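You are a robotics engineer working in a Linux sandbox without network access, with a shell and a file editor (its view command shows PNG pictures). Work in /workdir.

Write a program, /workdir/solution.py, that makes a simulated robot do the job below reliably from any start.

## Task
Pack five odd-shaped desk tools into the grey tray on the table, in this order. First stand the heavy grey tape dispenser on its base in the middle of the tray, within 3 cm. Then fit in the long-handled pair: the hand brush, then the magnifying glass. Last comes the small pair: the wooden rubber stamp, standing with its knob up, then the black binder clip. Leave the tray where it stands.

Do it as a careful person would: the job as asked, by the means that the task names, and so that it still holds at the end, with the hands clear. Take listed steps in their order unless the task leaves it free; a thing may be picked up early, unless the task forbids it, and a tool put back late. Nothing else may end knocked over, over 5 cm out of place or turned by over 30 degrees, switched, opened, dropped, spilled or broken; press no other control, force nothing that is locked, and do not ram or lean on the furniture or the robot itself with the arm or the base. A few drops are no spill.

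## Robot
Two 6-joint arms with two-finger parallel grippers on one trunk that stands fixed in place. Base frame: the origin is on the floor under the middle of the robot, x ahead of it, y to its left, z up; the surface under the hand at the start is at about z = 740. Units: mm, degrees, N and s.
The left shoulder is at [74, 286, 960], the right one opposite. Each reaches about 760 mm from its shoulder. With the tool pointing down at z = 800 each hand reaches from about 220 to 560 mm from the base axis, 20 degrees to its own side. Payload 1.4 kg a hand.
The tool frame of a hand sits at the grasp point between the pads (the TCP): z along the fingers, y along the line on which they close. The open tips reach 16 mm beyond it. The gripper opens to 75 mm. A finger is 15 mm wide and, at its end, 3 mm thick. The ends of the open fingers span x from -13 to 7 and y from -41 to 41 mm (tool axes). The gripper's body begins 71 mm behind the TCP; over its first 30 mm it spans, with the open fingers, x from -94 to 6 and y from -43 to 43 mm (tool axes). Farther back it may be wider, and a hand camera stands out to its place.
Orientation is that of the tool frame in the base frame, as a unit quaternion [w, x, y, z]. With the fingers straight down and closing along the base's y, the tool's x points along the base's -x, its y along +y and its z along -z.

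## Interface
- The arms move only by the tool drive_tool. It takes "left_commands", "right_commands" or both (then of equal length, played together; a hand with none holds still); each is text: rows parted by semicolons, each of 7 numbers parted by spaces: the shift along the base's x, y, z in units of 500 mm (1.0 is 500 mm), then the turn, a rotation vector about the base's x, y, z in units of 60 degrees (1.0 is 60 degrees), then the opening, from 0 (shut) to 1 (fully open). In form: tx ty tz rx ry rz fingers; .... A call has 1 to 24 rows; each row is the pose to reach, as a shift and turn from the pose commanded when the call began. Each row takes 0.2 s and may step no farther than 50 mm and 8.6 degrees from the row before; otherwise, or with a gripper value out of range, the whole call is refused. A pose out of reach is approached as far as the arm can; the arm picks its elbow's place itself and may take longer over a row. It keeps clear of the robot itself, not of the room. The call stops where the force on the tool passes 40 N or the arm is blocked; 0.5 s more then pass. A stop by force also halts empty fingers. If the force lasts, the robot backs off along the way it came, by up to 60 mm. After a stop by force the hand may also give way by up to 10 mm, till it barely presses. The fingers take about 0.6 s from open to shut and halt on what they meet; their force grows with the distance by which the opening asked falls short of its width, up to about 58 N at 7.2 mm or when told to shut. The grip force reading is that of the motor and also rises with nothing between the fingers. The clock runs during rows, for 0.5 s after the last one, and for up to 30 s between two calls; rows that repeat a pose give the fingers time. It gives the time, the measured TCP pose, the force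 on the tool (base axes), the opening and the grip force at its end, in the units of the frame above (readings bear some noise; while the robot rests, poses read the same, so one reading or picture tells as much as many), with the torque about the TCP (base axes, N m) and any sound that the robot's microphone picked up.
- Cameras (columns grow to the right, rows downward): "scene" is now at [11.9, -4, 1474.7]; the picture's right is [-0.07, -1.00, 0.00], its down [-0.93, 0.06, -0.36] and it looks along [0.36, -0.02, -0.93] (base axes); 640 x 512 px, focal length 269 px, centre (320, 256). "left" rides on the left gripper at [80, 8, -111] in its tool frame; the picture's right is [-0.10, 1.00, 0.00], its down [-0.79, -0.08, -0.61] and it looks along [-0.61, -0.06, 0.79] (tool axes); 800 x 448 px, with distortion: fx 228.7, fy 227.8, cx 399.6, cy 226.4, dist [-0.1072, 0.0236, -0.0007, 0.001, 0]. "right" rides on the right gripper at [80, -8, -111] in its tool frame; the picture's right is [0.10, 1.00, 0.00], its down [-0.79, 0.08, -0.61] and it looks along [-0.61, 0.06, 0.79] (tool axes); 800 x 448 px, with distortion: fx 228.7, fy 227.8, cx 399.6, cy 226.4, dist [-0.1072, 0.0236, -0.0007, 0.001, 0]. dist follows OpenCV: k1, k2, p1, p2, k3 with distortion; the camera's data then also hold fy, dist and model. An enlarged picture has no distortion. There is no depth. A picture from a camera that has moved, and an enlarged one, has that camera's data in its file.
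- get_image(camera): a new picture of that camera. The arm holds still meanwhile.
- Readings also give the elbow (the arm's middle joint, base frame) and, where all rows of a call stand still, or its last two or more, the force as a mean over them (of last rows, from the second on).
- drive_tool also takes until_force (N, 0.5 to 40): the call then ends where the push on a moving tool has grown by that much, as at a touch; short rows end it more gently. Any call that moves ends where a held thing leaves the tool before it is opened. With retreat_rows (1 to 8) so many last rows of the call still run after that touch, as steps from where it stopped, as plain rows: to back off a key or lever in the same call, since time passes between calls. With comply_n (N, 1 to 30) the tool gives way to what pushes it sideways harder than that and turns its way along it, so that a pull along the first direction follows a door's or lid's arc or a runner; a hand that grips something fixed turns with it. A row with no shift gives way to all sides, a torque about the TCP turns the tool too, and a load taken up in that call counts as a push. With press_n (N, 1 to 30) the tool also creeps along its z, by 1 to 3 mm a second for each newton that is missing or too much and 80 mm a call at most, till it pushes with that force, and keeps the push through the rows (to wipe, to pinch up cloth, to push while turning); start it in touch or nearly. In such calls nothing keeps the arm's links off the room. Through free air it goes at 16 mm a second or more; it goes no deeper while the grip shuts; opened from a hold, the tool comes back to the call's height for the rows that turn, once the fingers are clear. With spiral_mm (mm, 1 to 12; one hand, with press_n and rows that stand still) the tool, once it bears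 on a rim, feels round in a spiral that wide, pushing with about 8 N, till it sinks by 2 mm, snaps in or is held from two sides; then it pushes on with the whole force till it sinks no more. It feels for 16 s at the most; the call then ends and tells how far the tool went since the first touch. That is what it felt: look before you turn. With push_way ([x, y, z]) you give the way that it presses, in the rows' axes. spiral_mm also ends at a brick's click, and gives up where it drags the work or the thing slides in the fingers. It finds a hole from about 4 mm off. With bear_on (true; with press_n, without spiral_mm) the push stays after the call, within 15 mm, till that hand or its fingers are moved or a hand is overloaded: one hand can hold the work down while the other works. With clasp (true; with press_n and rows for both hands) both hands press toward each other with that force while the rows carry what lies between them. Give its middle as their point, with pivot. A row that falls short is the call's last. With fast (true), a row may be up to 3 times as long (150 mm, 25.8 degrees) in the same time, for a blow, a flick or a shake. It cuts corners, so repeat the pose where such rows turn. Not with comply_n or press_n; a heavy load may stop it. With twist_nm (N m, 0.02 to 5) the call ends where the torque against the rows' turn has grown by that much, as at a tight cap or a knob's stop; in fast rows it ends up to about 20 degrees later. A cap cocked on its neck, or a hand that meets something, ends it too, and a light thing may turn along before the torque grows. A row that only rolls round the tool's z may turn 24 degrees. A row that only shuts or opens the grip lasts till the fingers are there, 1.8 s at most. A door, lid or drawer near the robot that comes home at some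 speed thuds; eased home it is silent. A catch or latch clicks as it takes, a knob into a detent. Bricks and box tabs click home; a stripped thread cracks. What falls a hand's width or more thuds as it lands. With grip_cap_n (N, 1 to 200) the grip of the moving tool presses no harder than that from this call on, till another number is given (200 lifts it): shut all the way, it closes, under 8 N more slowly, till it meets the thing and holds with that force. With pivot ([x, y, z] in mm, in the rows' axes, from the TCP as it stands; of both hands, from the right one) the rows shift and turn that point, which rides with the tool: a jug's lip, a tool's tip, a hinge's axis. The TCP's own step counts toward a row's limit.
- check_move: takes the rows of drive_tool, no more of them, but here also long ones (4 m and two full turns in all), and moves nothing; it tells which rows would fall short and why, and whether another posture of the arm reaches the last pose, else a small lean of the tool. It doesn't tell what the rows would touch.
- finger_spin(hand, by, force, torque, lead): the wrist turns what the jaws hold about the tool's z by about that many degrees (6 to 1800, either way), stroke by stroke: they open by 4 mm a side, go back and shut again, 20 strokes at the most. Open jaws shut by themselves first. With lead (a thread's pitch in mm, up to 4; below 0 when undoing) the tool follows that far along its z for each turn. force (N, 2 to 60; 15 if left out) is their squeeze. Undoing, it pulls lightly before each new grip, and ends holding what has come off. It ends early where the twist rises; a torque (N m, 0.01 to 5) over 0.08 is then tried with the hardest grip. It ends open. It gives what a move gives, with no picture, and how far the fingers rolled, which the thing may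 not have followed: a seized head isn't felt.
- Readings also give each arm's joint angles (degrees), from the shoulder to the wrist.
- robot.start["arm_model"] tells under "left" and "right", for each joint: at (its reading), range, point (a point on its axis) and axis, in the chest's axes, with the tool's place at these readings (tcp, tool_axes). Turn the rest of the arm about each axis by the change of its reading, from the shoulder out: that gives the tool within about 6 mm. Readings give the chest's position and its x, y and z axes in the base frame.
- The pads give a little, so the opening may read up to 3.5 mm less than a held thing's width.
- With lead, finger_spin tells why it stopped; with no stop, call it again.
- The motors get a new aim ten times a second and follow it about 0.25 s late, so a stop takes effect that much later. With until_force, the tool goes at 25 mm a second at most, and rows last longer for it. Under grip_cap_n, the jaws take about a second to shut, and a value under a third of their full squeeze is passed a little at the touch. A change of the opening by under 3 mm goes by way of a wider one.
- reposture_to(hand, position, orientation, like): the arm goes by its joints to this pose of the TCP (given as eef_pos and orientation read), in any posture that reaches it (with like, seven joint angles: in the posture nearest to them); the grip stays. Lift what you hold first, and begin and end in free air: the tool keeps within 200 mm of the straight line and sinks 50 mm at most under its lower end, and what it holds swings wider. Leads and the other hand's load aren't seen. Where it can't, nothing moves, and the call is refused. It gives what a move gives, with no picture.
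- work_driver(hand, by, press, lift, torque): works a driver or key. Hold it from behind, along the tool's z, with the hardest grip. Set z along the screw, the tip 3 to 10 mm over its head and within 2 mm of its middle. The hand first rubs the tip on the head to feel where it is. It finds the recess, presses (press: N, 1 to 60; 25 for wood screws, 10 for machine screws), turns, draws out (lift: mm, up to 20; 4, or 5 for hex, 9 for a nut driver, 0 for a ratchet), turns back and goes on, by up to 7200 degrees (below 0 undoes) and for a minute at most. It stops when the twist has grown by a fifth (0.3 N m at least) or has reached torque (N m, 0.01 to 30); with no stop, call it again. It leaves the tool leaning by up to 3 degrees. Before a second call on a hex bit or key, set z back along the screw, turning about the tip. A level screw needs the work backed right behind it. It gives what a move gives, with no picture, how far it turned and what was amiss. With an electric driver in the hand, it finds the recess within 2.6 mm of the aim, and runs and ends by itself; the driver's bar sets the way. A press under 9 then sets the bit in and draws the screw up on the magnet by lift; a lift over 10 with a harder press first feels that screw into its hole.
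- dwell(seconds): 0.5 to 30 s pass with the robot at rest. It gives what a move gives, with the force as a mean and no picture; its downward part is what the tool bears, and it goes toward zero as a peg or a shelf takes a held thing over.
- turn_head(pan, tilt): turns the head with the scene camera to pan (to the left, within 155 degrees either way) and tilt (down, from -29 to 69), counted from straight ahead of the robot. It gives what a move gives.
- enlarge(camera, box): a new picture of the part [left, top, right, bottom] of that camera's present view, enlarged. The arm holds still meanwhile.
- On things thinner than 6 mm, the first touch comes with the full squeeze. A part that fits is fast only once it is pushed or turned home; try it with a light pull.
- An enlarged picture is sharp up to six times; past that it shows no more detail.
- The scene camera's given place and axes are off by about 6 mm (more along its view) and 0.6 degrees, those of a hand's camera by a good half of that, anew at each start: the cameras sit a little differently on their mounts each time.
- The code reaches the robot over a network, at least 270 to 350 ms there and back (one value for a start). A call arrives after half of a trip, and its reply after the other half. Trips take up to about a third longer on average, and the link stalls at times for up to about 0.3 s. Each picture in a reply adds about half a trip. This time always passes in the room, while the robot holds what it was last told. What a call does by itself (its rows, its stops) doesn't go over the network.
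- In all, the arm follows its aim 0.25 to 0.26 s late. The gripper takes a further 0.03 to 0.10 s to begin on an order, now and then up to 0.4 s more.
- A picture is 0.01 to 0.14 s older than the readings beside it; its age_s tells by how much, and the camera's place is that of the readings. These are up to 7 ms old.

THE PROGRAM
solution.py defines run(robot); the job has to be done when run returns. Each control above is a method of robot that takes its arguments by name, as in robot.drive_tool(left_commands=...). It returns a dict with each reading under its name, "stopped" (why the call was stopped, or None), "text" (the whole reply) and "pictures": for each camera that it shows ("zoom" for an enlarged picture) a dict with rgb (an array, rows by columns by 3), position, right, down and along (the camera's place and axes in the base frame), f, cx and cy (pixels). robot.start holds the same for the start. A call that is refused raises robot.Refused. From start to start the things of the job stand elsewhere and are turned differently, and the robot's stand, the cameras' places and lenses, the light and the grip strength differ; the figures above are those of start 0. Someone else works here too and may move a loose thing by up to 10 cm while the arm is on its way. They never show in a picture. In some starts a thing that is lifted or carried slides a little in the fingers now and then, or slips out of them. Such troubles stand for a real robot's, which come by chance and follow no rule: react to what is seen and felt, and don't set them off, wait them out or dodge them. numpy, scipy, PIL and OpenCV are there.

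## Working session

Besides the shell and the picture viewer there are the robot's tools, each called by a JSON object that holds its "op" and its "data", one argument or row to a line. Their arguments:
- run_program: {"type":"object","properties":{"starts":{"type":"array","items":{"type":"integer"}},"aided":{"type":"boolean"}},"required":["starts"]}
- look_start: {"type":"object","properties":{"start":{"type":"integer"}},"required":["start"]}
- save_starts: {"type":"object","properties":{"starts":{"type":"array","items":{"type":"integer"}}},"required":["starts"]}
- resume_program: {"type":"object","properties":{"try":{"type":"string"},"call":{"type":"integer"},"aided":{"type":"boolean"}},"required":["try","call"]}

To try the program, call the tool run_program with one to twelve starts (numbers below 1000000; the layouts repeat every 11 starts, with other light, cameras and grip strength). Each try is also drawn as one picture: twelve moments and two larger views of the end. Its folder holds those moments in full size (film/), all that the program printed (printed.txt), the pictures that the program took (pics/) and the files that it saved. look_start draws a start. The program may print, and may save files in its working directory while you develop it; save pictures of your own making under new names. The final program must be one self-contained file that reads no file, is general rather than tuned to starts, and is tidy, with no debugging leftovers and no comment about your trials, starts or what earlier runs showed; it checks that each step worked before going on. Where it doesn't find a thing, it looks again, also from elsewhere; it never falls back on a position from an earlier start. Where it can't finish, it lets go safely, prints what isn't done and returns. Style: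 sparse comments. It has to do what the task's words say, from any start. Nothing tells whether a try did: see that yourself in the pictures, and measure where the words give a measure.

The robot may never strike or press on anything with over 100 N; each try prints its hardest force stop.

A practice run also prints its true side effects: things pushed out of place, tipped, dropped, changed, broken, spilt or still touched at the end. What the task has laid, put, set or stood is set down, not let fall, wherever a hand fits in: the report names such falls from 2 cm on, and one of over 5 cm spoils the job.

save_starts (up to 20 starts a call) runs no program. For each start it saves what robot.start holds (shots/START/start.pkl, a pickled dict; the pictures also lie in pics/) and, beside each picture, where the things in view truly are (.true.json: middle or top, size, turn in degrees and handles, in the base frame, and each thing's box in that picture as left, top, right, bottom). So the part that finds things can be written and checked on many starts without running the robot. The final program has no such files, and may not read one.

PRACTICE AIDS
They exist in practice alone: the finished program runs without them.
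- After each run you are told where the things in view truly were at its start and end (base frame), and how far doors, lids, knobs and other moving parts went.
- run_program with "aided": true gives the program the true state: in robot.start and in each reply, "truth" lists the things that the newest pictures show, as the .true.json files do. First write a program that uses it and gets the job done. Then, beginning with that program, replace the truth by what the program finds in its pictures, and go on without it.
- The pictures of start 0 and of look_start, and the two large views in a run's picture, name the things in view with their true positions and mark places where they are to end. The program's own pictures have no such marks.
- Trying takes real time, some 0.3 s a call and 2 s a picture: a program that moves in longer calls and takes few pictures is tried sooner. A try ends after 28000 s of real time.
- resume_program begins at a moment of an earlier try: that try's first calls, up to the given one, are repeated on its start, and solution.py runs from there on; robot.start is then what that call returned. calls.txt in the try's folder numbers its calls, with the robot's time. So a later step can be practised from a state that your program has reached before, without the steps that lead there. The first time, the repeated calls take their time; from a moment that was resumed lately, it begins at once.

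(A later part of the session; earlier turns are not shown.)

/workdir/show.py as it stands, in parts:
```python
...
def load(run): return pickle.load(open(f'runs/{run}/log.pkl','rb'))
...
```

{"op": "run_program", "data": {
  "starts": [55,56,57,58,59,60,61,62,63,64,65],
  "aided": true
}}

```text
start 55: the program ran to its end; ended at 326 s after 189 calls; force stops 0; side effects: none; picture: runs/017_start55/film.png
truly, at the start (base frame, mm): tape dispenser middle [431.0, -403.0, 776.0], turned -90.0 degrees; letter tray top [410.0, -33.0, 744.0], turned -90.0 degrees; hand brush middle [388.0, 145.0, 779.0], turned 0.0 degrees; magnifying glass middle [466.0, 290.0, 749.0], turned 71.0 degrees; rubber stamp middle [338.0, -398.0, 779.0], turned -66.0 degrees; binder clip middle [327.0, -212.0, 748.0], turned 108.0 degrees; letter tray middle [410.0, -33.0, 772.0], turned -90.0 degrees; pink notebook cover middle [654.0, 87.0, 785.0], turned to -0.0 degrees (shut 0.0, open 185.0); pink notebook middle [654.0, 89.0, 771.0], turned 4.0 degrees; left box latch middle [684.0, -163.0, 876.0], turned to 120.0 degrees (shut 0.0, open 120.0); storage box middle [684.0, -348.0, 822.0], turned -90.0 degrees
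truly, at the end (base frame, mm): tape dispenser middle [419.0, -46.0, 780.0], turned -12.0 degrees; letter tray top [410.0, -33.0, 744.0], turned -90.0 degrees; hand brush middle [417.0, 35.0, 783.0], turned -5.0 degrees; magnifying glass middle [290.0, -55.0, 753.0], turned -75.0 degrees; rubber stamp middle [398.0, -117.0, 783.0], turned 0.0 degrees; binder clip middle [524.0, -100.0, 752.0], turned 149.0 degrees
truly, parts that move: pink notebook cover turns from 0 (shut) to 185 (open) degrees: -0 at the start, -0 to -0 on the way, -0 at the end; left box latch turns from 0 (shut) to 120 (open) degrees: 120 at the start, 120 to 120 on the way, 120 at the end; right box latch turns from 0 (shut) to 120 (open) degrees: 120 at the start, 120 to 120 on the way, 120 at the end; lilac notebook cover turns from 0 (shut) to 185 (open) degrees: -0 at the start, -0 to -0 on the way, -0 at the end; four-sticker case lid turns from 0 (shut) to 175 (open) degrees: -0 at the start, -0 to -0 on the way, -0 at the end; flowered notebook cover turns from 0 (shut) to 185 (open) degrees: -0 at the start, -0 to -0 on the way, -0 at the end; three-sticker case catch turns from 0 (shut) to 80 (open) degrees: -0 at the start, -0 to -0 on the way, -0 at the end; white notebook cover turns from 0 (shut) to 185 (open) degrees: -0 at the start, -0 to -0 on the way, -0 at the end
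All five tools are packed.

start 56: the program ran to its end; ended at 341 s after 203 calls; force stops 0; side effects: none; picture: runs/017_start56/film.png
truly, at the start (base frame, mm): tape dispenser middle [515.0, -421.0, 776.0], turned -90.0 degrees; letter tray top [460.0, -33.0, 744.0], turned -90.0 degrees; hand brush middle [438.0, 124.0, 779.0], turned 0.0 degrees; magnifying glass middle [457.0, 347.0, 749.0], turned -31.0 degrees; rubber stamp middle [527.0, -297.0, 779.0], turned -60.0 degrees; binder clip middle [462.0, -203.0, 748.0], turned -143.0 degrees; letter tray middle [460.0, -33.0, 772.0], turned -90.0 degrees
truly, at the end (base frame, mm): tape dispenser middle [470.0, -44.0, 780.0], turned -12.0 degrees; letter tray top [460.0, -33.0, 744.0], turned -90.0 degrees; hand brush middle [459.0, 36.0, 783.0], turned -10.0 degrees; magnifying glass middle [341.0, -51.0, 753.0], turned -75.0 degrees; rubber stamp middle [367.0, 0.0, 783.0], turned -74.0 degrees; binder clip middle [483.0, -114.0, 752.0], turned -90.0 degrees
truly, parts that move: right box latch turns from 0 (shut) to 120 (open) degrees: 120 at the start, 120 to 120 on the way, 120 at the end; left box latch turns from 0 (shut) to 120 (open) degrees: 120 at the start, 120 to 120 on the way, 120 at the end; lilac notebook cover turns from 0 (shut) to 185 (open) degrees: -0 at the start, -0 to -0 on the way, -0 at the end; pink notebook cover turns from 0 (shut) to 185 (open) degrees: -0 at the start, -0 to -0 on the way, -0 at the end; four-sticker case lid turns from 0 (shut) to 175 (open) degrees: -0 at the start, -0 to -0 on the way, -0 at the end; flowered notebook cover turns from 0 (shut) to 185 (open) degrees: -0 at the start, -0 to -0 on the way, -0 at the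 end; three-sticker case catch turns from 0 (shut) to 80 (open) degrees: -0 at the start, -0 to -0 on the way, -0 at the end
All five tools are packed.

start 57: the program ran to its end; ended at 335 s after 191 calls; force stops 0; side effects: none; picture: runs/017_start57/film.png
truly, at the start (base frame, mm): tape dispenser middle [419.0, -373.0, 776.0], turned -90.0 degrees; letter tray top [366.0, 13.0, 744.0], turned -89.0 degrees; hand brush middle [338.0, 195.0, 779.0], turned 0.0 degrees; magnifying glass middle [342.0, 314.0, 749.0], turned 156.0 degrees; rubber stamp middle [338.0, -274.0, 779.0], turned -144.0 degrees; binder clip middle [300.0, -180.0, 748.0], turned -49.0 degrees; letter tray middle [366.0, 13.0, 772.0], turned -89.0 degrees; left box latch middle [634.0, -113.0, 876.0], turned to 120.0 degrees (shut 0.0, open 120.0); storage box middle [634.0, -298.0, 822.0], turned -90.0 degrees; pink notebook cover middle [604.0, 137.0, 785.0], turned to -0.0 degrees (shut 0.0, open 185.0); pink notebook middle [604.0, 139.0, 771.0], turned 4.0 degrees; lilac notebook cover middle [650.0, -51.0, 778.0], turned to -0.0 degrees (shut 0.0, open 185.0); lilac notebook middle [652.0, -50.0, 764.0], turned -111.0 degrees; right box latch middle [634.0, -483.0, 876.0], turned to 120.0 degrees (shut 0.0, open 120.0)
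truly, at the end (base frame, mm): tape dispenser middle [378.0, 1.0, 780.0], turned -11.0 degrees; letter tray top [366.0, 13.0, 744.0], turned -89.0 degrees; hand brush middle [367.0, 66.0, 762.0], turned -14.0 degrees; magnifying glass middle [314.0, -64.0, 753.0], turned 171.0 degrees; rubber stamp middle [489.0, -44.0, 783.0], turned -103.0 degrees; binder clip middle [241.0, 29.0, 752.0], turned -14.0 degrees; right box latch middle [634.0, -483.0, 876.0], turned to 120.0 degrees (shut 0.0, open 120.0)
truly, parts that move: left box latch turns from 0 (shut) to 120 (open) degrees: 120 at the start, 120 to 120 on the way, 120 at the end; pink notebook cover turns from 0 (shut) to 185 (open) degrees: -0 at the start, -0 to -0 on the way, -0 at the end; lilac notebook cover turns from 0 (shut) to 185 (open) degrees: -0 at the start, -0 to -0 on the way, -0 at the end; right box latch turns from 0 (shut) to 120 (open) degrees: 120 at the start, 120 to 120 on the way, 120 at the end; four-sticker case lid turns from 0 (shut) to 175 (open) degrees: -0 at the start, -0 to -0 on the way, -0 at the end; flowered notebook cover turns from 0 (shut) to 185 (open) degrees: -0 at the start, -0 to -0 on the way, -0 at the end; three-sticker case catch turns from 0 (shut) to 80 (open) degrees: -0 at the start, -0 to -0 on the way, -0 at the end; white notebook cover turns from 0 (shut) to 185 (open) degrees: -0 at the start, -0 to -0 on the way, -0 at the end
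All five tools are packed.

start 58: the program ran to its end; ended at 353 s after 216 calls; force stops 0; side effects: none; picture: runs/017_start58/film.png
truly, at the start (base frame, mm): tape dispenser middle [442.0, -325.0, 776.0], turned -90.0 degrees; letter tray top [410.0, 17.0, 744.0], turned -90.0 degrees; hand brush middle [388.0, 195.0, 779.0], turned 0.0 degrees; magnifying glass middle [406.0, 420.0, 749.0], turned 19.0 degrees; rubber stamp middle [324.0, -313.0, 779.0], turned -130.0 degrees; binder clip middle [417.0, -166.0, 748.0], turned -127.0 degrees; letter tray middle [410.0, 17.0, 772.0], turned -90.0 degrees; left box latch middle [684.0, -113.0, 876.0], turned to 120.0 degrees (shut 0.0, open 120.0); pink notebook cover middle [654.0, 137.0, 785.0], turned to -0.0 degrees (shut 0.0, open 185.0); storage box middle [684.0, -298.0, 822.0], turned -90.0 degrees; pink notebook middle [654.0, 139.0, 771.0], turned 4.0 degrees; lilac notebook cover middle [700.0, -51.0, 778.0], turned to -0.0 degrees (shut 0.0, open 185.0); lilac notebook middle [702.0, -50.0, 764.0], turned -111.0 degrees
truly, at the end (base frame, mm): tape dispenser middle [422.0, 9.0, 780.0], turned -11.0 degrees; letter tray top [410.0, 18.0, 744.0], turned -90.0 degrees; hand brush middle [412.0, 88.0, 783.0], turned -5.0 degrees; magnifying glass middle [298.0, -5.0, 753.0], turned -69.0 degrees; rubber stamp middle [522.0, -47.0, 783.0], turned -104.0 degrees; binder clip middle [408.0, -61.0, 752.0], turned -90.0 degrees
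truly, parts that move: left box latch turns from 0 (shut) to 120 (open) degrees: 120 at the start, 120 to 120 on the way, 120 at the end; pink notebook cover turns from 0 (shut) to 185 (open) degrees: -0 at the start, -0 to -0 on the way, -0 at the end; lilac notebook cover turns from 0 (shut) to 185 (open) degrees: -0 at the start, -0 to -0 on the way, -0 at the end; right box latch turns from 0 (shut) to 120 (open) degrees: 120 at the start, 120 to 120 on the way, 120 at the end; four-sticker case lid turns from 0 (shut) to 175 (open) degrees: -0 at the start, -0 to -0 on the way, -0 at the end; flowered notebook cover turns from 0 (shut) to 185 (open) degrees: -0 at the start, -0 to -0 on the way, -0 at the end; three-sticker case catch turns from 0 (shut) to 80 (open) degrees: -0 at the start, -0 to -0 on the way, -0 at the end; white notebook cover turns from 0 (shut) to 185 (open) degrees: -0 at the start, -0 to -0 on the way, -0 at the end
the magnifying glass has slipped out
the magnifying glass isn't where it was
All five tools are packed.

start 59: the program ran to its end; ended at 338 s after 206 calls; force stops 0; side effects: none; picture: runs/017_start59/film.png
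truly, at the start (base frame, mm): tape dispenser middle [516.0, -362.0, 776.0], turned -90.0 degrees; letter tray top [410.0, 17.0, 744.0], turned -90.0 degrees; hand brush middle [388.0, 195.0, 779.0], turned 0.0 degrees; magnifying glass middle [466.0, 372.0, 749.0], turned 153.0 degrees; rubber stamp middle [348.0, -391.0, 779.0], turned 38.0 degrees; binder clip middle [400.0, -166.0, 748.0], turned 112.0 degrees; letter tray middle [410.0, 17.0, 772.0], turned -90.0 degrees; pink notebook cover middle [654.0, 137.0, 785.0], turned to -0.0 degrees (shut 0.0, open 185.0); pink notebook middle [654.0, 139.0, 771.0], turned 4.0 degrees; left box latch middle [684.0, -113.0, 876.0], turned to 120.0 degrees (shut 0.0, open 120.0); right box latch middle [684.0, -483.0, 876.0], turned to 120.0 degrees (shut 0.0, open 120.0)
truly, at the end (base frame, mm): tape dispenser middle [420.0, 5.0, 780.0], turned -12.0 degrees; letter tray top [410.0, 18.0, 744.0], turned -90.0 degrees; hand brush middle [415.0, 86.0, 783.0], turned -4.0 degrees; magnifying glass middle [355.0, -55.0, 753.0], turned 174.0 degrees; rubber stamp middle [525.0, -44.0, 783.0], turned 75.0 degrees; binder clip middle [297.0, 25.0, 752.0], turned -105.0 degrees
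truly, parts that move: pink notebook cover turns from 0 (shut) to 185 (open) degrees: -0 at the start, -0 to -0 on the way, -0 at the end; left box latch turns from 0 (shut) to 120 (open) degrees: 120 at the start, 120 to 120 on the way, 120 at the end; right box latch turns from 0 (shut) to 120 (open) degrees: 120 at the start, 120 to 120 on the way, 120 at the end; lilac notebook cover turns from 0 (shut) to 185 (open) degrees: -0 at the start, -0 to -0 on the way, -0 at the end; four-sticker case lid turns from 0 (shut) to 175 (open) degrees: -0 at the start, -0 to -0 on the way, -0 at the end; flowered notebook cover turns from 0 (shut) to 185 (open) degrees: -0 at the start, -0 to -0 on the way, -0 at the end; white notebook cover turns from 0 (shut) to 185 (open) degrees: -0 at the start, -0 to -0 on the way, -0 at the end; three-sticker case catch turns from 0 (shut) to 80 (open) degrees: -0 at the start, -0 to -0 on the way, -0 at the end
the binder clip isn't where it was
All five tools are packed.

start 60: the program ran to its end; ended at 315 s after 187 calls; force stops 0; side effects: none; picture: runs/017_start60/film.png
truly, at the start (base frame, mm): tape dispenser middle [469.0, -364.0, 776.0], turned -90.0 degrees; letter tray top [360.0, 17.0, 744.0], turned -90.0 degrees; hand brush middle [339.0, 178.0, 779.0], turned -1.0 degrees; magnifying glass middle [368.0, 429.0, 749.0], turned 3.0 degrees; rubber stamp middle [311.0, -333.0, 779.0], turned -154.0 degrees; binder clip middle [386.0, -212.0, 748.0], turned -11.0 degrees; letter tray middle [360.0, 17.0, 772.0], turned -90.0 degrees; left box latch middle [634.0, -113.0, 876.0], turned to 120.0 degrees (shut 0.0, open 120.0); storage box middle [634.0, -298.0, 822.0], turned -90.0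 degrees; pink notebook cover middle [604.0, 137.0, 785.0], turned to -0.0 degrees (shut 0.0, open 185.0); lilac notebook cover middle [650.0, -51.0, 778.0], turned to -0.0 degrees (shut 0.0, open 185.0); pink notebook middle [604.0, 139.0, 771.0], turned 4.0 degrees; lilac notebook middle [652.0, -50.0, 764.0], turned -111.0 degrees; right box latch middle [634.0, -483.0, 876.0], turned to 120.0 degrees (shut 0.0, open 120.0)
truly, at the end (base frame, mm): tape dispenser middle [372.0, 4.0, 780.0], turned 168.0 degrees; letter tray top [360.0, 17.0, 744.0], turned -90.0 degrees; hand brush middle [365.0, 80.0, 783.0], turned -10.0 degrees; magnifying glass middle [245.0, -2.0, 753.0], turned -70.0 degrees; rubber stamp middle [470.0, -51.0, 783.0], turned -106.0 degrees; binder clip middle [340.0, -58.0, 752.0], turned 0.0 degrees
truly, parts that move: left box latch turns from 0 (shut) to 120 (open) degrees: 120 at the start, 120 to 120 on the way, 120 at the end; pink notebook cover turns from 0 (shut) to 185 (open) degrees: -0 at the start, -0 to -0 on the way, -0 at the end; lilac notebook cover turns from 0 (shut) to 185 (open) degrees: -0 at the start, -0 to -0 on the way, -0 at the end; right box latch turns from 0 (shut) to 120 (open) degrees: 120 at the start, 120 to 120 on the way, 120 at the end; four-sticker case lid turns from 0 (shut) to 175 (open) degrees: -0 at the start, -0 to -0 on the way, -0 at the end; flowered notebook cover turns from 0 (shut) to 185 (open) degrees: -0 at the start, -0 to -0 on the way, -0 at the end; three-sticker case catch turns from 0 (shut) to 80 (open) degrees: -0 at the start, -0 to -0 on the way, -0 at the end; white notebook cover turns from 0 (shut) to 185 (open) degrees: -0 at the start, -0 to -0 on the way, -0 at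 the end
All five tools are packed.

start 61: the program ran to its end; ended at 412 s after 238 calls; force stops 0; side effects: none; picture: runs/017_start61/film.png
truly, at the start (base frame, mm): tape dispenser middle [507.0, -272.0, 776.0], turned -90.0 degrees; letter tray top [410.0, 17.0, 744.0], turned -90.0 degrees; hand brush middle [389.0, 197.0, 779.0], turned 9.0 degrees; magnifying glass middle [561.0, 343.0, 749.0], turned -163.0 degrees; rubber stamp middle [356.0, -340.0, 779.0], turned 36.0 degrees; binder clip middle [452.0, -154.0, 748.0], turned 49.0 degrees; letter tray middle [410.0, 17.0, 772.0], turned -90.0 degrees; right box latch middle [684.0, -483.0, 876.0], turned to 120.0 degrees (shut 0.0, open 120.0)
truly, at the end (base frame, mm): tape dispenser middle [424.0, 6.0, 780.0], turned -12.0 degrees; letter tray top [409.0, 18.0, 744.0], turned -90.0 degrees; hand brush middle [414.0, 86.0, 783.0], turned -5.0 degrees; magnifying glass middle [361.0, -54.0, 753.0], turned 175.0 degrees; rubber stamp middle [533.0, -42.0, 783.0], turned 75.0 degrees; binder clip middle [274.0, -5.0, 760.0], turned -179.0 degrees
truly, parts that move: right box latch turns from 0 (shut) to 120 (open) degrees: 120 at the start, 120 to 120 on the way, 120 at the end; left box latch turns from 0 (shut) to 120 (open) degrees: 120 at the start, 120 to 120 on the way, 120 at the end; lilac notebook cover turns from 0 (shut) to 185 (open) degrees: -0 at the start, -0 to -0 on the way, -0 at the end; four-sticker case lid turns from 0 (shut) to 175 (open) degrees: -0 at the start, -0 to -0 on the way, -0 at the end; pink notebook cover turns from 0 (shut) to 185 (open) degrees: -0 at the start, -0 to -0 on the way, -0 at the end; white notebook cover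 turns from 0 (shut) to 185 (open) degrees: -0 at the start, -0 to -0 on the way, -0 at the end; flowered notebook cover turns from 0 (shut) to 185 (open) degrees: -0 at the start, -0 to -0 on the way, -0 at the end; three-sticker case catch turns from 0 (shut) to 80 (open) degrees: -0 at the start, -0 to -0 on the way, -0 at the end
the binder clip isn't where it was
the fingers didn't close on the binder clip as they should
the right hand didn't finish its move (right hand out of reach, approached as far as the arm can)
the right hand didn't finish its move (right hand out of reach, approached as far as the arm can)
the right hand didn't finish its move (right hand out of reach, approached as far as the arm can)
All five tools are packed.

start 62: the program ran to its end; ended at 304 s after 191 calls; force stops 0; side effects: none; picture: runs/017_start62/film.png
truly, at the start (base frame, mm): tape dispenser middle [506.0, -257.0, 776.0], turned -90.0 degrees; letter tray top [460.0, -33.0, 744.0], turned -90.0 degrees; hand brush middle [438.0, 145.0, 779.0], turned 0.0 degrees; magnifying glass middle [576.0, 317.0, 749.0], turned 121.0 degrees; rubber stamp middle [444.0, -385.0, 779.0], turned 106.0 degrees; binder clip middle [427.0, -224.0, 748.0], turned -123.0 degrees; letter tray middle [460.0, -33.0, 772.0], turned -90.0 degrees
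truly, at the end (base frame, mm): tape dispenser middle [474.0, -45.0, 780.0], turned -12.0 degrees; letter tray top [460.0, -33.0, 744.0], turned -90.0 degrees; hand brush middle [466.0, 34.0, 783.0], turned 1.0 degrees; magnifying glass middle [406.0, -106.0, 753.0], turned 170.0 degrees; rubber stamp middle [553.0, -116.0, 783.0], turned -176.0 degrees; binder clip middle [334.0, -15.0, 752.0], turned -15.0 degrees
truly, parts that move: left box latch turns from 0 (shut) to 120 (open) degrees: 120 at the start, 120 to 120 on the way, 120 at the end; lilac notebook cover turns from 0 (shut) to 185 (open) degrees: -0 at the start, -0 to -0 on the way, -0 at the end; right box latch turns from 0 (shut) to 120 (open) degrees: 120 at the start, 120 to 120 on the way, 120 at the end; four-sticker case lid turns from 0 (shut) to 175 (open) degrees: -0 at the start, -0 to -0 on the way, -0 at the end; pink notebook cover turns from 0 (shut) to 185 (open) degrees: -0 at the start, -0 to -0 on the way, -0 at the end; flowered notebook cover turns from 0 (shut) to 185 (open) degrees: -0 at the start, -0 to -0 on the way, -0 at the end; white notebook cover turns from 0 (shut) to 185 (open) degrees: -0 at the start, -0 to -0 on the way, -0 at the end; three-sticker case catch turns from 0 (shut) to 80 (open) degrees: -0 at the start, -0 to -0 on the way, -0 at the end
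All five tools are packed.

start 63: the program ran to its end; ended at 315 s after 188 calls; force stops 0; side effects: none; picture: runs/017_start63/film.png
truly, at the start (base frame, mm): tape dispenser middle [441.0, -243.0, 776.0], turned -90.0 degrees; letter tray top [410.0, 17.0, 744.0], turned -90.0 degrees; hand brush middle [390.0, 197.0, 779.0], turned -3.0 degrees; magnifying glass middle [451.0, 363.0, 749.0], turned 24.0 degrees; rubber stamp middle [355.0, -185.0, 779.0], turned 84.0 degrees; binder clip middle [332.0, -276.0, 748.0], turned -2.0 degrees; letter tray middle [410.0, 17.0, 772.0], turned -90.0 degrees; pink notebook cover middle [654.0, 137.0, 785.0], turned to -0.0 degrees (shut 0.0, open 185.0); pink notebook middle [654.0, 139.0, 771.0], turned 4.0 degrees; right box latch middle [684.0, -483.0, 876.0], turned to 120.0 degrees (shut 0.0, open 120.0)
truly, at the end (base frame, mm): tape dispenser middle [422.0, 8.0, 780.0], turned -12.0 degrees; letter tray top [409.0, 17.0, 744.0], turned -90.0 degrees; hand brush middle [419.0, 87.0, 783.0], turned 0.0 degrees; magnifying glass middle [295.0, -4.0, 753.0], turned -70.0 degrees; rubber stamp middle [520.0, -48.0, 783.0], turned 60.0 degrees; binder clip middle [389.0, -60.0, 752.0], turned 0.0 degrees
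truly, parts that move: pink notebook cover turns from 0 (shut) to 185 (open) degrees: -0 at the start, -0 to -0 on the way, -0 at the end; right box latch turns from 0 (shut) to 120 (open) degrees: 120 at the start, 120 to 120 on the way, 120 at the end; left box latch turns from 0 (shut) to 120 (open) degrees: 120 at the start, 120 to 120 on the way, 120 at the end; lilac notebook cover turns from 0 (shut) to 185 (open) degrees: -0 at the start, -0 to -0 on the way, -0 at the end; four-sticker case lid turns from 0 (shut) to 175 (open) degrees: -0 at the start, -0 to -0 on the way, -0 at the end; flowered notebook cover turns from 0 (shut) to 185 (open) degrees: -0 at the start, -0 to -0 on the way, -0 at the end; three-sticker case catch turns from 0 (shut) to 80 (open) degrees: -0 at the start, -0 to -0 on the way, -0 at the end
All five tools are packed.

start 64: the program ran to its end; ended at 335 s after 203 calls; force stops 0; side effects: none; picture: runs/017_start64/film.png
truly, at the start (base frame, mm): tape dispenser middle [460.0, -322.0, 776.0], turned -90.0 degrees; letter tray top [410.0, -33.0, 744.0], turned -90.0 degrees; hand brush middle [394.0, 122.0, 779.0], turned -2.0 degrees; magnifying glass middle [344.0, 319.0, 749.0], turned -103.0 degrees; rubber stamp middle [322.0, -360.0, 779.0], turned -70.0 degrees; binder clip middle [386.0, -217.0, 748.0], turned -166.0 degrees; letter tray middle [410.0, -33.0, 772.0], turned -90.0 degrees; pink notebook cover middle [654.0, 87.0, 785.0], turned to -0.0 degrees (shut 0.0, open 185.0); pink notebook middle [654.0, 89.0, 771.0], turned 4.0 degrees
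truly, at the end (base frame, mm): tape dispenser middle [421.0, -43.0, 780.0], turned -12.0 degrees; letter tray top [410.0, -33.0, 744.0], turned -90.0 degrees; hand brush middle [415.0, 40.0, 783.0], turned -6.0 degrees; magnifying glass middle [284.0, -57.0, 753.0], turned 75.0 degrees; rubber stamp middle [480.0, -121.0, 783.0], turned -1.0 degrees; binder clip middle [348.0, -102.0, 752.0], turned 0.0 degrees
truly, parts that move: pink notebook cover turns from 0 (shut) to 185 (open) degrees: -0 at the start, -0 to -0 on the way, -0 at the end; left box latch turns from 0 (shut) to 120 (open) degrees: 120 at the start, 120 to 120 on the way, 120 at the end; right box latch turns from 0 (shut) to 120 (open) degrees: 120 at the start, 120 to 120 on the way, 120 at the end; lilac notebook cover turns from 0 (shut) to 185 (open) degrees: -0 at the start, -0 to -0 on the way, -0 at the end; four-sticker case lid turns from 0 (shut) to 175 (open) degrees: -0 at the start, -0 to -0 on the way, -0 at the end; flowered notebook cover turns from 0 (shut) to 185 (open) degrees: -0 at the start, -0 to -0 on the way, -0 at the end; white notebook cover turns from 0 (shut) to 185 (open) degrees: -0 at the start, -0 to -0 on the way, -0 at the end; three-sticker case catch turns from 0 (shut) to 80 (open) degrees: -0 at the start, -0 to -0 on the way, -0 at the end
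the magnifying glass isn't where it was
All five tools are packed.

start 65: the program ran to its end; ended at 384 s after 225 calls; force stops 0; side effects: none; picture: runs/017_start65/film.png
truly, at the start (base frame, mm): tape dispenser middle [552.0, -267.0, 776.0], turned -90.0 degrees; letter tray top [460.0, -33.0, 744.0], turned -90.0 degrees; hand brush middle [438.0, 145.0, 779.0], turned 0.0 degrees; magnifying glass middle [554.0, 304.0, 749.0], turned 43.0 degrees; rubber stamp middle [478.0, -255.0, 779.0], turned -95.0 degrees; binder clip middle [373.0, -298.0, 748.0], turned -176.0 degrees; letter tray middle [460.0, -33.0, 772.0], turned -90.0 degrees; left box latch middle [734.0, -163.0, 876.0], turned to 120.0 degrees (shut 0.0, open 120.0); storage box middle [734.0, -348.0, 822.0], turned -90.0 degrees
truly, at the end (base frame, mm): tape dispenser middle [471.0, -46.0, 780.0], turned -12.0 degrees; letter tray top [460.0, -33.0, 744.0], turned -90.0 degrees; hand brush middle [465.0, 36.0, 783.0], turned -5.0 degrees; magnifying glass middle [347.0, -52.0, 753.0], turned -70.0 degrees; rubber stamp middle [582.0, -95.0, 783.0], turned -105.0 degrees; binder clip middle [438.0, -110.0, 752.0], turned 0.0 degrees
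truly, parts that move: left box latch turns from 0 (shut) to 120 (open) degrees: 120 at the start, 120 to 120 on the way, 120 at the end; lilac notebook cover turns from 0 (shut) to 185 (open) degrees: -0 at the start, -0 to -0 on the way, -0 at the end; right box latch turns from 0 (shut) to 120 (open) degrees: 120 at the start, 120 to 120 on the way, 120 at the end; four-sticker case lid turns from 0 (shut) to 175 (open) degrees: -0 at the start, -0 to -0 on the way, -0 at the end; pink notebook cover turns from 0 (shut) to 185 (open) degrees: -0 at the start, -0 to -0 on the way, -0 at the end; flowered notebook cover turns from 0 (shut) to 185 (open) degrees: -0 at the start, -0 to -0 on the way, -0 at the end; three-sticker case catch turns from 0 (shut) to 80 (open) degrees: -0 at the start, -0 to -0 on the way, -0 at the end; white notebook cover turns from 0 (shut) to 185 (open) degrees: -0 at the start, -0 to -0 on the way, -0 at the end
the fingers didn't close on the magnifying glass as they should
the binder clip isn't where it was
All five tools are packed.
```

```bash
cd /workdir; for s in 57 61; do echo == $s; grep -vE " move | route | option | unmoved | tray | observe " runs/017_start$s/log.txt | cut -c1-220; done
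```

```text
== 57
[6 7s] crate 0.48 [ 625.7 -303.2  739.9] 89.75
[7 7s] find tape dispenser 0.86 [  48.6 -386.2   -0.2] yaw -91 tilt 1 | true [  46.3 -386.9   36. ] yaw -91 tilt 0
[8 7s] find hand brush 0.72 [-24.9 182.5  -0.1] yaw -1 tilt 0 | true [-24.8 182.5  39. ] yaw -1 tilt 0
[9 7s] find magnifying glass 0.99 [-19.8 301.9   0.8] yaw 155 tilt 0 | true [-18.7 301.4   9. ] yaw 155 tilt 0
[10 7s] find rubber stamp 0.86 [ -30.7 -286.7    0.1] yaw 35 tilt 0 | true [ -33.  -286.5   39. ] yaw -145 tilt 0
[11 7s] find binder clip 0.78 [ -67.7 -193.     0. ] yaw -50 tilt 0 | true [ -69.4 -191.8    8. ] yaw -50 tilt 0
[12 7s] mount left [-3.3  2.  -2.9  0.  -0.  -0.1] 0.64
[14 7s] mount right [ 1.4 -1.7  1.9  0.   0.   0. ] 0.68
[15 7s] plan tape dispenser right (c0.0 p[ 416.1 -381.   765.8] yaw-89 lean1 roll-1 open75 tilt0) 
[22 58s] at grasp [-0.6 -1.6  1.2] [ 0.2 -0.  -0. ]
[24 61s] grip 57.70 56.60
[30 70s] held 0.63 525.44 [ 0.1  0.1 -0.1 -0.2 -0.  -0. ] 0.64
[30 70s] end 0 (c-1.9 p[375.3  -6.  768.8] yaw-11 lean0 roll-0 open75 tilt0) [ 11. -12.   4.] -11.28
[34 76s] held 0.63 525.44 [ 0.1  0.  -0.4 -0.  -0.  -0.1] 0.63
[41 85s] down -2.07 [0.1 1.8 2.1]
[43 88s] sprang [0.2 0.  0.1] [ 10.8 -11.2   4. ] yaw -12 tilt 0 | true [ 11.8 -11.2  40. ] yaw -12 tilt 0
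[46 91s] left [ 11.  -11.5   4. ] yaw -12 tilt 0 | true [ 11.8 -11.2  40. ] yaw -12 tilt 0
[51 98s] find magnifying glass 0.99 [-19.8 301.9   0.8] yaw 155 tilt 0 | true [-18.7 301.4   9. ] yaw 155 tilt 0
[51 98s] plan hand brush left (c0.2 p[358.3 188.4 797.5] yaw-0 lean0 roll-0 open58 tilt0) 
[58 113s] at grasp [0.  0.  0.4] [ 0.1 -0.  -0. ]
[60 116s] grip 35.90 32.40
[65 122s] held 0.54 387.27 [ 0.2  0.1 -0.3 -0.2  0.2  0.1] 0.55
[65 122s] end 3 (c-1.3 p[386.7  72.7 801.6] yaw1 lean0 roll-0 open62 tilt0) [ 3. 66.  4.] 0.72
[69 128s] held 0.53 387.27 [ 0.3 -0.   0.4 -0.4  2.1  0.2] 0.53
[76 137s] down -1.80 [0.1 0.7 1.8]
[78 140s] sprang [ 0.   0.1 -0.1] [ 3.  66.8  4. ] yaw -0 tilt 0 | true [ 2.1 65.  43. ] yaw 0 tilt 0
[81 143s] left [ 0.9 68.3  4. ] yaw -0 tilt 0 | true [ 2.1 65.  43. ] yaw 0 tilt 0
[85 149s] plan magnifying glass left (c0.2 p[340.  306.9 758.4] yaw-24 lean10 roll0 open42 tilt0) 
[91 162s] at grasp [ 0.2 -0.1 -0.1] [-0.1  0.2 -0.1]
[93 165s] grip 16.40 16.10
[98 174s] held 0.66 577.62 [ 0.  -0.  -0.  -0.3 -0.1 -0. ] 0.66
[98 174s] end 0 (c0.8 p[310.7 -69.6 762.3] yaw-9 lean10 roll0 open28 tilt0) [-54.  -75.    4.6] 170.72
[103 180s] held 0.57 577.62 [ 0.6 -0.3  2.2  1.  -1.5 -0.7] 0.56
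[109 189s] down 0.01 [-0.5 -1.4  0.1]
[111 192s] sprang [ 0.7 -1.8  0.3] [-53.1 -75.7   4.6] yaw 170 tilt 0 | true [-53.3 -76.1  13. ] yaw 170 tilt 0
[114 194s] left [-53.4 -76.3   4.6] yaw 170 tilt 0 | true [-53.3 -76.1  13. ] yaw 170 tilt 0
[118 202s] plan rubber stamp right (c0.3 p[ 335.4 -282.3  803.1] yaw96 lean10 roll0 open57 tilt0) 
[126 219s] at grasp [-0.9  0.4 -0.1] [-0.   0.4  0. ]
[128 222s] grip 29.20 30.60
[133 230s] held 0.44 166.02 [ 1.2  0.  -1.4 -0.3 -2.  -0.2] 0.54
[133 230s] end 3 (c-1.1 p[482.1 -51.8 805.6] yaw136 lean12 roll-0 open55 tilt0) [120. -60.   4.] 75.72
[139 237s] held 0.51 168.20 [-0.4 -0.  -0.3  0.1  0.7  0. ] 0.52
[146 246s] down 0.49 [-0.1 -1.5 -0.5]
[148 250s] sprang [-0.1 -0.  -0.1] [121.2 -59.2   4. ] yaw 75 tilt 0 | true [122.  -59.1  43. ] yaw -104 tilt 0
[151 253s] left [120.3 -58.2   4. ] yaw 76 tilt 0 | true [122.  -59.1  43. ] yaw -104 tilt 0
[155 261s] plan binder clip right (c0.8 p[ 281.7 -200.6  758. ] yaw41 lean10 roll-0 open58 tilt0) 
[161 273s] at grasp [ 0.   0.6 -1.4] [ 0.4 -0.2 -0.2]
[163 276s] grip 31.20 31.60
[168 283s] held 0.35 135.80 [-1.1 -0.3  1.9  0.4 -0.6  0.5] 0.38
[168 283s] end 60 (c1.6 p[230.5   0.5 763.4] yaw76 lean10 roll-0 open49 tilt0) [-126.   15.    4.] -14.28
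[172 289s] held 0.38 135.80 [-1.2 -0.1  2.4  0.2 -1.1  0.1] 0.42
[178 297s] down 0.77 [-1.5  0.3 -0.5]
[180 300s] sprang [-0.1  0.2  0. ] [-126.8   18.2    4. ] yaw -15 tilt 0 | true [-124.7   18.2   12. ] yaw -15 tilt 0
[183 303s] left [-125.5   17.5    4. ] yaw -15 tilt 0 | true [-124.7   18.2   12. ] yaw -15 tilt 0
[191 310s] find hand brush 0.48 [ 3.  66.8  4. ] yaw -0 tilt 0 | true [ 1.9 53.  22. ] yaw -15 tilt 90
[191 310s] end; real 575.26 cpu 92.41
== 61
[6 6s] crate 0.35 [ 686.1 -299.7  740. ] 90.31
[7 6s] find tape dispenser 0.73 [  96.2 -289.1   -0.1] yaw -90 tilt 0 | true [  97. -289.   36.] yaw -90 tilt 0
[11 6s] find hand brush 0.47 [-21.1 179.3  -0.1] yaw 9 tilt 0 | true [-21. 180.  39.] yaw 9 tilt 0
[12 6s] find magnifying glass 0.84 [150.5 325.8   0.7] yaw -163 tilt 0 | true [151. 326.   9.] yaw -163 tilt 0
[13 6s] find rubber stamp 0.84 [ -54.6 -357.4    0. ] yaw 36 tilt 0 | true [ -54. -357.   39.] yaw 36 tilt 0
[14 6s] find binder clip 0.78 [  41.6 -171.7   -0. ] yaw 49 tilt 0 | true [  42. -171.    8.] yaw 49 tilt 0
[15 6s] mount left [ 2.9  0.8 -4.4 -0.  -0.  -0. ] 0.63
[17 6s] mount right [-1.   4.7 -1.3 -0.1 -0.  -0. ] 0.73
[18 6s] plan tape dispenser right (c2.0 p[ 510.1 -274.1  765.9] yaw-89 lean0 roll-0 open75 tilt8) 
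[25 73s] at grasp [-0.2 -0.3 -1. ] [-0.2  0.  -0.2]
[27 76s] grip 57.70 56.60
[34 87s] held 0.41 663.94 [ 2.1  0.2  8.   0.1 -1.7 -0.2] 0.63
[34 87s] end 0 (c-0.9 p[427.1   3.1 779. ] yaw-12 lean2 roll0 open75 tilt0) [ 11. -12.   4.] -12.00
[41 96s] held 0.63 679.75 [-0.  -0.1 -0.1  0.3  0.1 -0.2] 0.63
[45 102s] down 7.90 [-1.3  0.3 -7.9]
[47 105s] sprang [0.2 0.5 0.2] [ 11.9 -13.5   4. ] yaw -12 tilt 0 | true [ 15. -11.  40.] yaw -12 tilt 0
[50 108s] left [ 13.7 -12.1   4. ] yaw -12 tilt 0 | true [ 15. -11.  40.] yaw -12 tilt 0
[54 114s] plan hand brush left (c0.4 p[413.5 197.9 797.4] yaw8 lean10 roll-0 open58 tilt0) 
[61 128s] at grasp [ 0.4 -0.6 -0.8] [-0.1 -0.1  0.2]
[63 131s] grip 35.60 32.40
[69 138s] held 0.45 354.75 [ 1.2  0.2 -1.5 -0.6 -1.1 -0. ] 0.46
[69 138s] end 4 (c-1.3 p[436.5  83.4 802.4] yaw-5 lean10 roll0 open62 tilt0) [ 3. 69.  4.] -5.00
[73 143s] held 0.49 354.75 [ 1.5 -0.  -2.  -0.2  0.1  0.2] 0.50
[80 152s] down -1.74 [-0.3  0.7  1.8]
[82 156s] sprang [-0.1 -0.1  0. ] [ 2.8 68.8  4. ] yaw -5 tilt 0 | true [ 5. 69. 43.] yaw -5 tilt 0
[85 158s] left [ 2.7 71.3  4. ] yaw -5 tilt 0 | true [ 5. 69. 43.] yaw -5 tilt 0
[89 165s] plan magnifying glass left (c0.8 p[564.2 342.8 758.2] yaw17 lean10 roll0 open42 tilt0) 
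[98 182s] at grasp [ 1.8  0.4 -0.4] [-0.   0.4  0. ]
[100 185s] grip 16.10 16.10
[106 195s] held 0.68 515.04 [ 0.   0.   0.3 -0.2 -0.1 -0. ] 0.69
[106 195s] end 1 (c0.3 p[361.2 -55.7 762.3] yaw-5 lean10 roll0 open34 tilt0) [-51.  -72.    4.6] 175.00
[110 200s] held 0.58 515.04 [ 0.5  0.1  0.9 -0.2 -0.5 -0.1] 0.60
[117 210s] down -2.55 [-0.9 -1.6  2.7]
[119 213s] sprang [ 1.2 -3.5  0.3] [-49.  -73.3   4.6] yaw 175 tilt 0 | true [-48. -72.  13.] yaw 175 tilt 0
[122 216s] left [-50.2 -73.    4.6] yaw 176 tilt 0 | true [-48. -72.  13.] yaw 175 tilt 0
[126 223s] plan rubber stamp right (c0.8 p[ 354.3 -341.1  802.1] yaw6 lean20 roll-0 open56 tilt0) 
[134 239s] at grasp [-0.2 -0.1  0.4] [-0.3 -0.1 -0.1]
[136 242s] grip 29.40 30.44
[141 251s] held 0.53 176.85 [-0.6  0.1  0.6 -0.5 -0.6  0. ] 0.54
[141 251s] end 3 (c-0.2 p[529.8 -48.5 805.9] yaw45 lean20 roll0 open47 tilt0) [120. -63.   4.] 75.00
[145 256s] held 0.49 176.85 [-0.7  0.1  0.7 -0.6 -0.6 -0. ] 0.51
[152 266s] down -0.69 [-2.5 -0.2  1.6]
[154 269s] sprang [0.  0.1 0.1] [123.  -62.2   4. ] yaw 75 tilt 0 | true [124. -60.  43.] yaw 75 tilt 0
[157 272s] left [123.5 -60.1   4. ] yaw 74 tilt 0 | true [124. -60.  43.] yaw 75 tilt 0
[161 278s] plan binder clip right (c1.8 p[ 463.6 -164.9  758. ] yaw-41 lean0 roll-0 open58 tilt15) 
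[165 288s] trouble the binder clip isn't where it was
[171 296s] find binder clip 0.81 [ 102.6 -199.8    0. ] yaw 59 tilt 0 | true [ 104. -200.    8.] yaw 59 tilt 0
[171 296s] plan binder clip right (c14.6 p[ 497.7 -175.6  760.7] yaw-28 lean21 roll8 open32 tilt15) 
[177 312s] at grasp [-0.8  0.3  0.1] [-0.  -0.2 -0.1]
[179 315s] grip 0.00 13.83
[180 317s] trouble the fingers didn't close on the binder clip as they should
[185 325s] plan binder clip right (c11.2 p[ 520.3 -190.   758. ] yaw-13 lean40 roll0 open54 tilt15) 
[191 339s] at grasp [-0.  -0.6  0.4] [ 0.2  0.  -0.2]
[193 342s] grip 31.10 35.88
[198 351s] held 0.37 88.75 [-0.3  0.  -0.4 -0.   1.2  0.1] 0.41
[198 351s] end 8 (c3.2 p[309.3  31.9 762.1] yaw18 lean40 roll-0 open49 tilt0) [-111.   18.    4.] 90.00
[204 359s] held 0.32 88.75 [-0.8  0.1 -0.2 -0.   2.2  0.1] 0.40
[204 359s] end 8 (c5.2 p[309.3  31.9 762.1] yaw18 lean40 roll-0 open49 tilt0) [-111.   18.    4.] 90.00
[210 367s] held 0.35 88.75 [-0.6  0.1 -0.1 -0.   1.5  0.1] 0.39
[210 367s] end 8 (c9.2 p[309.3  31.9 762.1] yaw18 lean40 roll-0 open49 tilt0) [-111.   18.    4.] 90.00
[216 376s] held 0.33 88.75 [-0.6  0.1 -0.4 -0.   2.2  0.1] 0.40
[216 376s] end 186 (c15.1 p[272.2   0.1 762.1] yaw93 lean40 roll-0 open43 tilt0) [-144.  -24.    4.] 165.00
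[219 382s] held 0.35 88.75 [ 0.  -0.  -0.4  0.   0.1 -0. ] 0.35
[219 382s] end 186 (c13.1 p[272.2   0.1 762.1] yaw93 lean40 roll-0 open43 tilt0) [-144.  -24.    4.] 165.00
[223 388s] held 0.39 88.75 [-0.  -0.  -0.4  0.   0.6 -0.1] 0.40
[228 395s] down 14.42 [-11.2  -3.4  -9.4]
[230 398s] sprang [ 0.1 -0.2 -0.2] [-139.7  -18.9    4. ] yaw 165 tilt 0 | true [-135.  -23.   20.] yaw -179 tilt 17
[233 401s] left [-139.7  -18.9    4. ] yaw 165 tilt 0 | true [-135.  -23.   20.] yaw -179 tilt 17
[238 408s] find binder clip 0.71 [-133.8  -22.4    4. ] yaw -174 tilt 0 | true [-135.  -23.   20.] yaw -179 tilt 17
[238 408s] end; real 666.95 cpu 98.31
```

View /workdir/runs/017_start57/film.png

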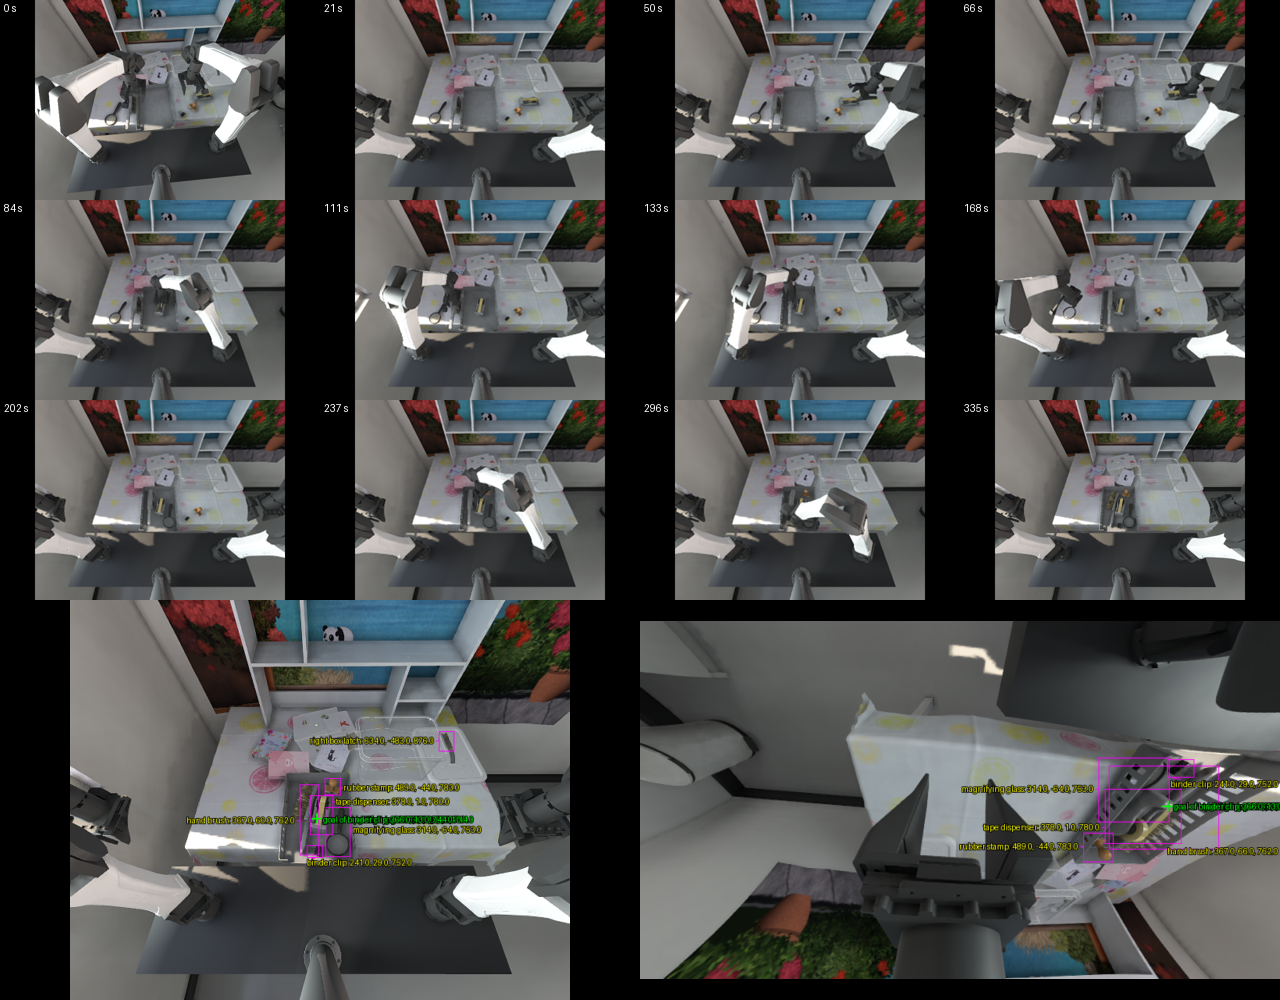

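```bash
cd /workdir; grep -E "unmoved hand brush|observe" runs/017_start57/log.txt | cut -c1-200 | tail -22; sed -n '/^\[155/,$p' runs/017_start57/log.txt | grep -E " move | route " | cut -c1-170; python - <<'E'
import pickle,glob
for f in sorted(glob.glob('runs/017_start57/o*.pkl'))[-8:]:
    d=pickle.load(open(f,'rb')); t=d['truth']['hand brush']; print(d['n'],t['centre'],t['yaw'],t.get('tilt'))
E
```

```text
[65 122s] observe left [-1.7 -2.9  0.9  0.1 -0.2  0. ] 0.45 ta:0.47/1286 ma:0.64/648 ru:0.54/427 bi:0.40/222
[69 128s] observe left [ 1.5  0.7  0.5 -0.2 -0.1  0.1] 0.49 ta:0.50/1234 ma:0.64/528 ru:0.62/165 bi:0.38/124
[81 143s] observe left [-0.3 -0.8 -0.3  0.3 -0.3 -0.1] 0.43 ta:0.48/1292 ha:0.40/700 ma:0.63/649 ru:0.52/440 bi:0.39/232
[85 149s] unmoved hand brush 0.39 0.26 False 2.89 [ 0.9 68.3  4. ] yaw -0 tilt 0 | true [ 2.1 65.  43. ] yaw 0 tilt 0
[87 155s] observe left [ 0.9  1.3 -0.3 -0.5  0.7 -0.1] 0.40 ta:0.29/941 ha:0.37/590 ma:0.64/606 ru:0.46/271 bi:0.21/134
[89 158s] observe left [-1.2  0.3 -0.2  0.   0.   0.2] 0.46 ta:0.31/666 ha:0.32/563 ma:0.65/597 ru:0.33/262 bi:0.46/23
[98 174s] observe left [-1.3 -2.6  2.2 -1.3 -0.8 -0.3] 0.41 ta:0.47/945 ha:0.17/631 ru:0.46/335 bi:0.37/239
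[103 180s] observe left [ 0.  -0.   0.5 -0.1  0.4  0.2] 0.41 ta:0.46/852 ha:0.25/487 ru:0.52/356 bi:0.44/200
[114 194s] observe left [ 1.7  1.2  0.3 -0.2 -0.2 -0. ] 0.41 ta:0.43/1170 ha:0.37/633 ma:0.49/652 ru:0.43/328 bi:0.37/238
[118 202s] unmoved hand brush 0.38 0.32 False 1.51 [ 0.4 66.   4.1] yaw 0 tilt 0 | true [ 2.2 66.  43. ] yaw 0 tilt 0
[120 210s] observe right [-4.2 -8.6 -6.2 -0.4  0.1 -0.3] 0.24 ma:0.23/130 ru:0.31/251 bi:0.23/239
[122 213s] observe right [ 0.8 -0.2 -1.2  0.4  0.1 -0.1] 0.33 ru:0.43/243 bi:0.21/236
[133 230s] observe right [ 0.2  2.1  7.   0.9 -0.3  0.6] 0.35 ta:0.42/220 ha:0.41/195 ma:0.37/484 bi:0.26/263
[139 237s] observe right [ 1.5 -0.  -1.1  0.6  1.2 -0.1] 0.38 ta:0.49/183 ha:0.27/126 ma:0.33/416 bi:0.29/262
[151 253s] observe right [ 0.4 -1.   0.8 -0.3 -0.5  0.1] 0.35 ta:0.44/771 ha:0.40/189 ma:0.31/292 ru:0.38/246 bi:0.25/263
[155 261s] unmoved hand brush 0.38 0.29 False 0.36 [ 1.8 66.   4.1] yaw 0 tilt 0 | true [ 2.1 65.  43. ] yaw 0 tilt 0
[157 266s] observe right [ 2.1  4.4 -3.9 -0.5 -0.   0. ] 0.31 ta:0.28/336 ha:0.36/174 ma:0.43/349 ru:0.22/132 bi:0.39/205
[159 269s] observe right [-0.8  1.6  1.6 -0.2 -0.5 -0.2] 0.38 ha:0.38/177 ma:0.37/142 bi:0.46/190
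[168 283s] observe right [-10.1   6.1   3.6  -0.    0.5  -0.3] 0.43 ta:0.43/1208 ha:0.31/521 ma:0.42/675 ru:0.36/388
[172 289s] observe right [ 1.4 -0.6 -0.2  0.2  0.2  0.1] 0.45 ta:0.42/1253 ha:0.25/391 ma:0.53/694 ru:0.44/300
[183 303s] observe right [-0.4 -0.9  0.7  0.1  0.1  0.2] 0.40 ta:0.44/1232 ha:0.04/583 ma:0.43/654 ru:0.39/402 bi:0.26/206
[187 310s] unmoved hand brush 0.09 0.02 False 5.20 [ 1.1 65.9  4. ] yaw 0 tilt 1 | true [ 1.9 53.  22. ] yaw -15 tilt 90
[155 261s] route [0.0]
[156 266s] move r [ 281.7 -200.6  858. ] left [-0.8  0.6 -1.5] [-0.3  0.4  0.3] sag [ 0.5  0.3 -0.1 -0.3  0.3  0.1]
[158 269s] move r [ 280.2 -201.5  792. ] left [1.  0.  0.7] [0.4 0.2 0. ] sag [ 0.3  0.2 -0.2 -0.2  0.1 -0.1]
[160 272s] move r [ 279.9 -202.4  770. ] left [ 0.2 -1.2  1. ] [ 0.2 -0.1 -0.1] sag [ 0.2 -0.3  0.1 -0.3  0.4 -0.1]
[161 273s] move r [ 279.9 -202.4  758. ] left [ 0.6 -0.3 -1.3] [ 0.2  0.5 -0.1] sag [ 0.1  0.2 -0.2 -0.4  0.4 -0.2]
[165 279s] move r [ 279.9 -202.4  858. ] left [-1.1  0.   1.3] [ 0.2  0.3 -0.1] sag [ 0.3 -0.  -0.1  0.   0.2  0.2]
[166 281s] route [0.0]
[167 283s] move r [230.5   0.5 863.4] left [1.  0.4 0.6] [ 0.4  0.  -0.1] sag [ 0.1 -0.3  0.1 -0.4  0.1  0.2]
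[169 286s] move r [230.5   0.5 847.4] left [ 0.2 -1.7 -0.2] [-0.1  0.3  0. ] sag [-0.  -0.4  0.4 -0.3  0.  -0. ]
[170 287s] move r [230.5   0.5 819.4] left [-0.5 -0.9  0.1] [-0.1  0.4  0.3] sag [-0.  -0.5  0.4 -0.1 -0.1 -0.3]
[171 289s] move r [230.5   0.5 795.4] left [ 0.8  1.6 -1.4] [ 0.1  0.2 -0. ] sag [-0.  -0.1  0.1 -0.3  0.  -0.3]
[173 291s] move r [230.5   0.5 777.4] left [ 1.1 -0.4 -0.3] [-0.1  0.3 -0.4] sag [-0.2  0.1 -0.  -0.2  0.1 -0. ]
[174 292s] move r [230.5   0.5 773.4] left [0.1 1.  0.5] [-0.1  0.6  0.2] sag [-0.2  0.3 -0.5  0.3 -0.2 -0.2]
[175 293s] move r [230.5   0.5 769.4] left [-0.4 -3.  -1. ] [-0.3 -0.  -0.3] sag [-0.2  0.   0.1  0.   0.3 -0. ]
[176 294s] move r [230.5   0.5 765.4] left [ 0.7 -1.  -0.8] [ 0.1 -0.1  0. ] sag [-0.2 -0.   0.5 -0.5  0.6 -0.1]
[177 296s] move r [230.5   0.5 761.4] left [ 0.3 -1.  -3.6] [-0.1  0.1 -0.1] sag [-0.3  0.4  0.9 -1.2  0.8 -0.1]
[178 297s] move r [230.5   0.5 757.4] left [-0.  -1.4 -6.8] [-0.3  0.1 -0.2] sag [-0.2  1.3  1.3 -2.3  1.1  0. ]
[181 302s] move r [229.6   3.8 790.7] left [-0.5 -0.6  3. ] [-0.1  0.4 -0.1] sag [ 0.  -0.2  0.   0.1  0.1  0. ]
[182 303s] move r [229.6   3.8 865.7] left [ 0.3  1.4 -0.9] [ 0.1  0.1 -0.1] sag [ 0.2  0.  -0.1 -0.1  0.3  0.2]
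[184 306s] route [0.0]
[185 310s] move r [ 200.1 -520.   960. ] left [-1.1  0.6  1.6] [ 0.  -0.  -0.4] sag [ 0.1 -0.1 -0.2  0.1  0.1  0.3]
133 [367.0, 79.0, 783.0] 1.0 0
139 [367.0, 79.0, 783.0] 1.0 0
151 [367.0, 78.0, 783.0] 1.0 0
157 [367.0, 78.0, 783.0] 1.0 0
159 [367.0, 78.0, 783.0] 1.0 0
168 [367.0, 78.0, 783.0] 1.0 0
172 [367.0, 78.0, 783.0] 1.0 0
183 [367.0, 66.0, 762.0] -14.0 90
```

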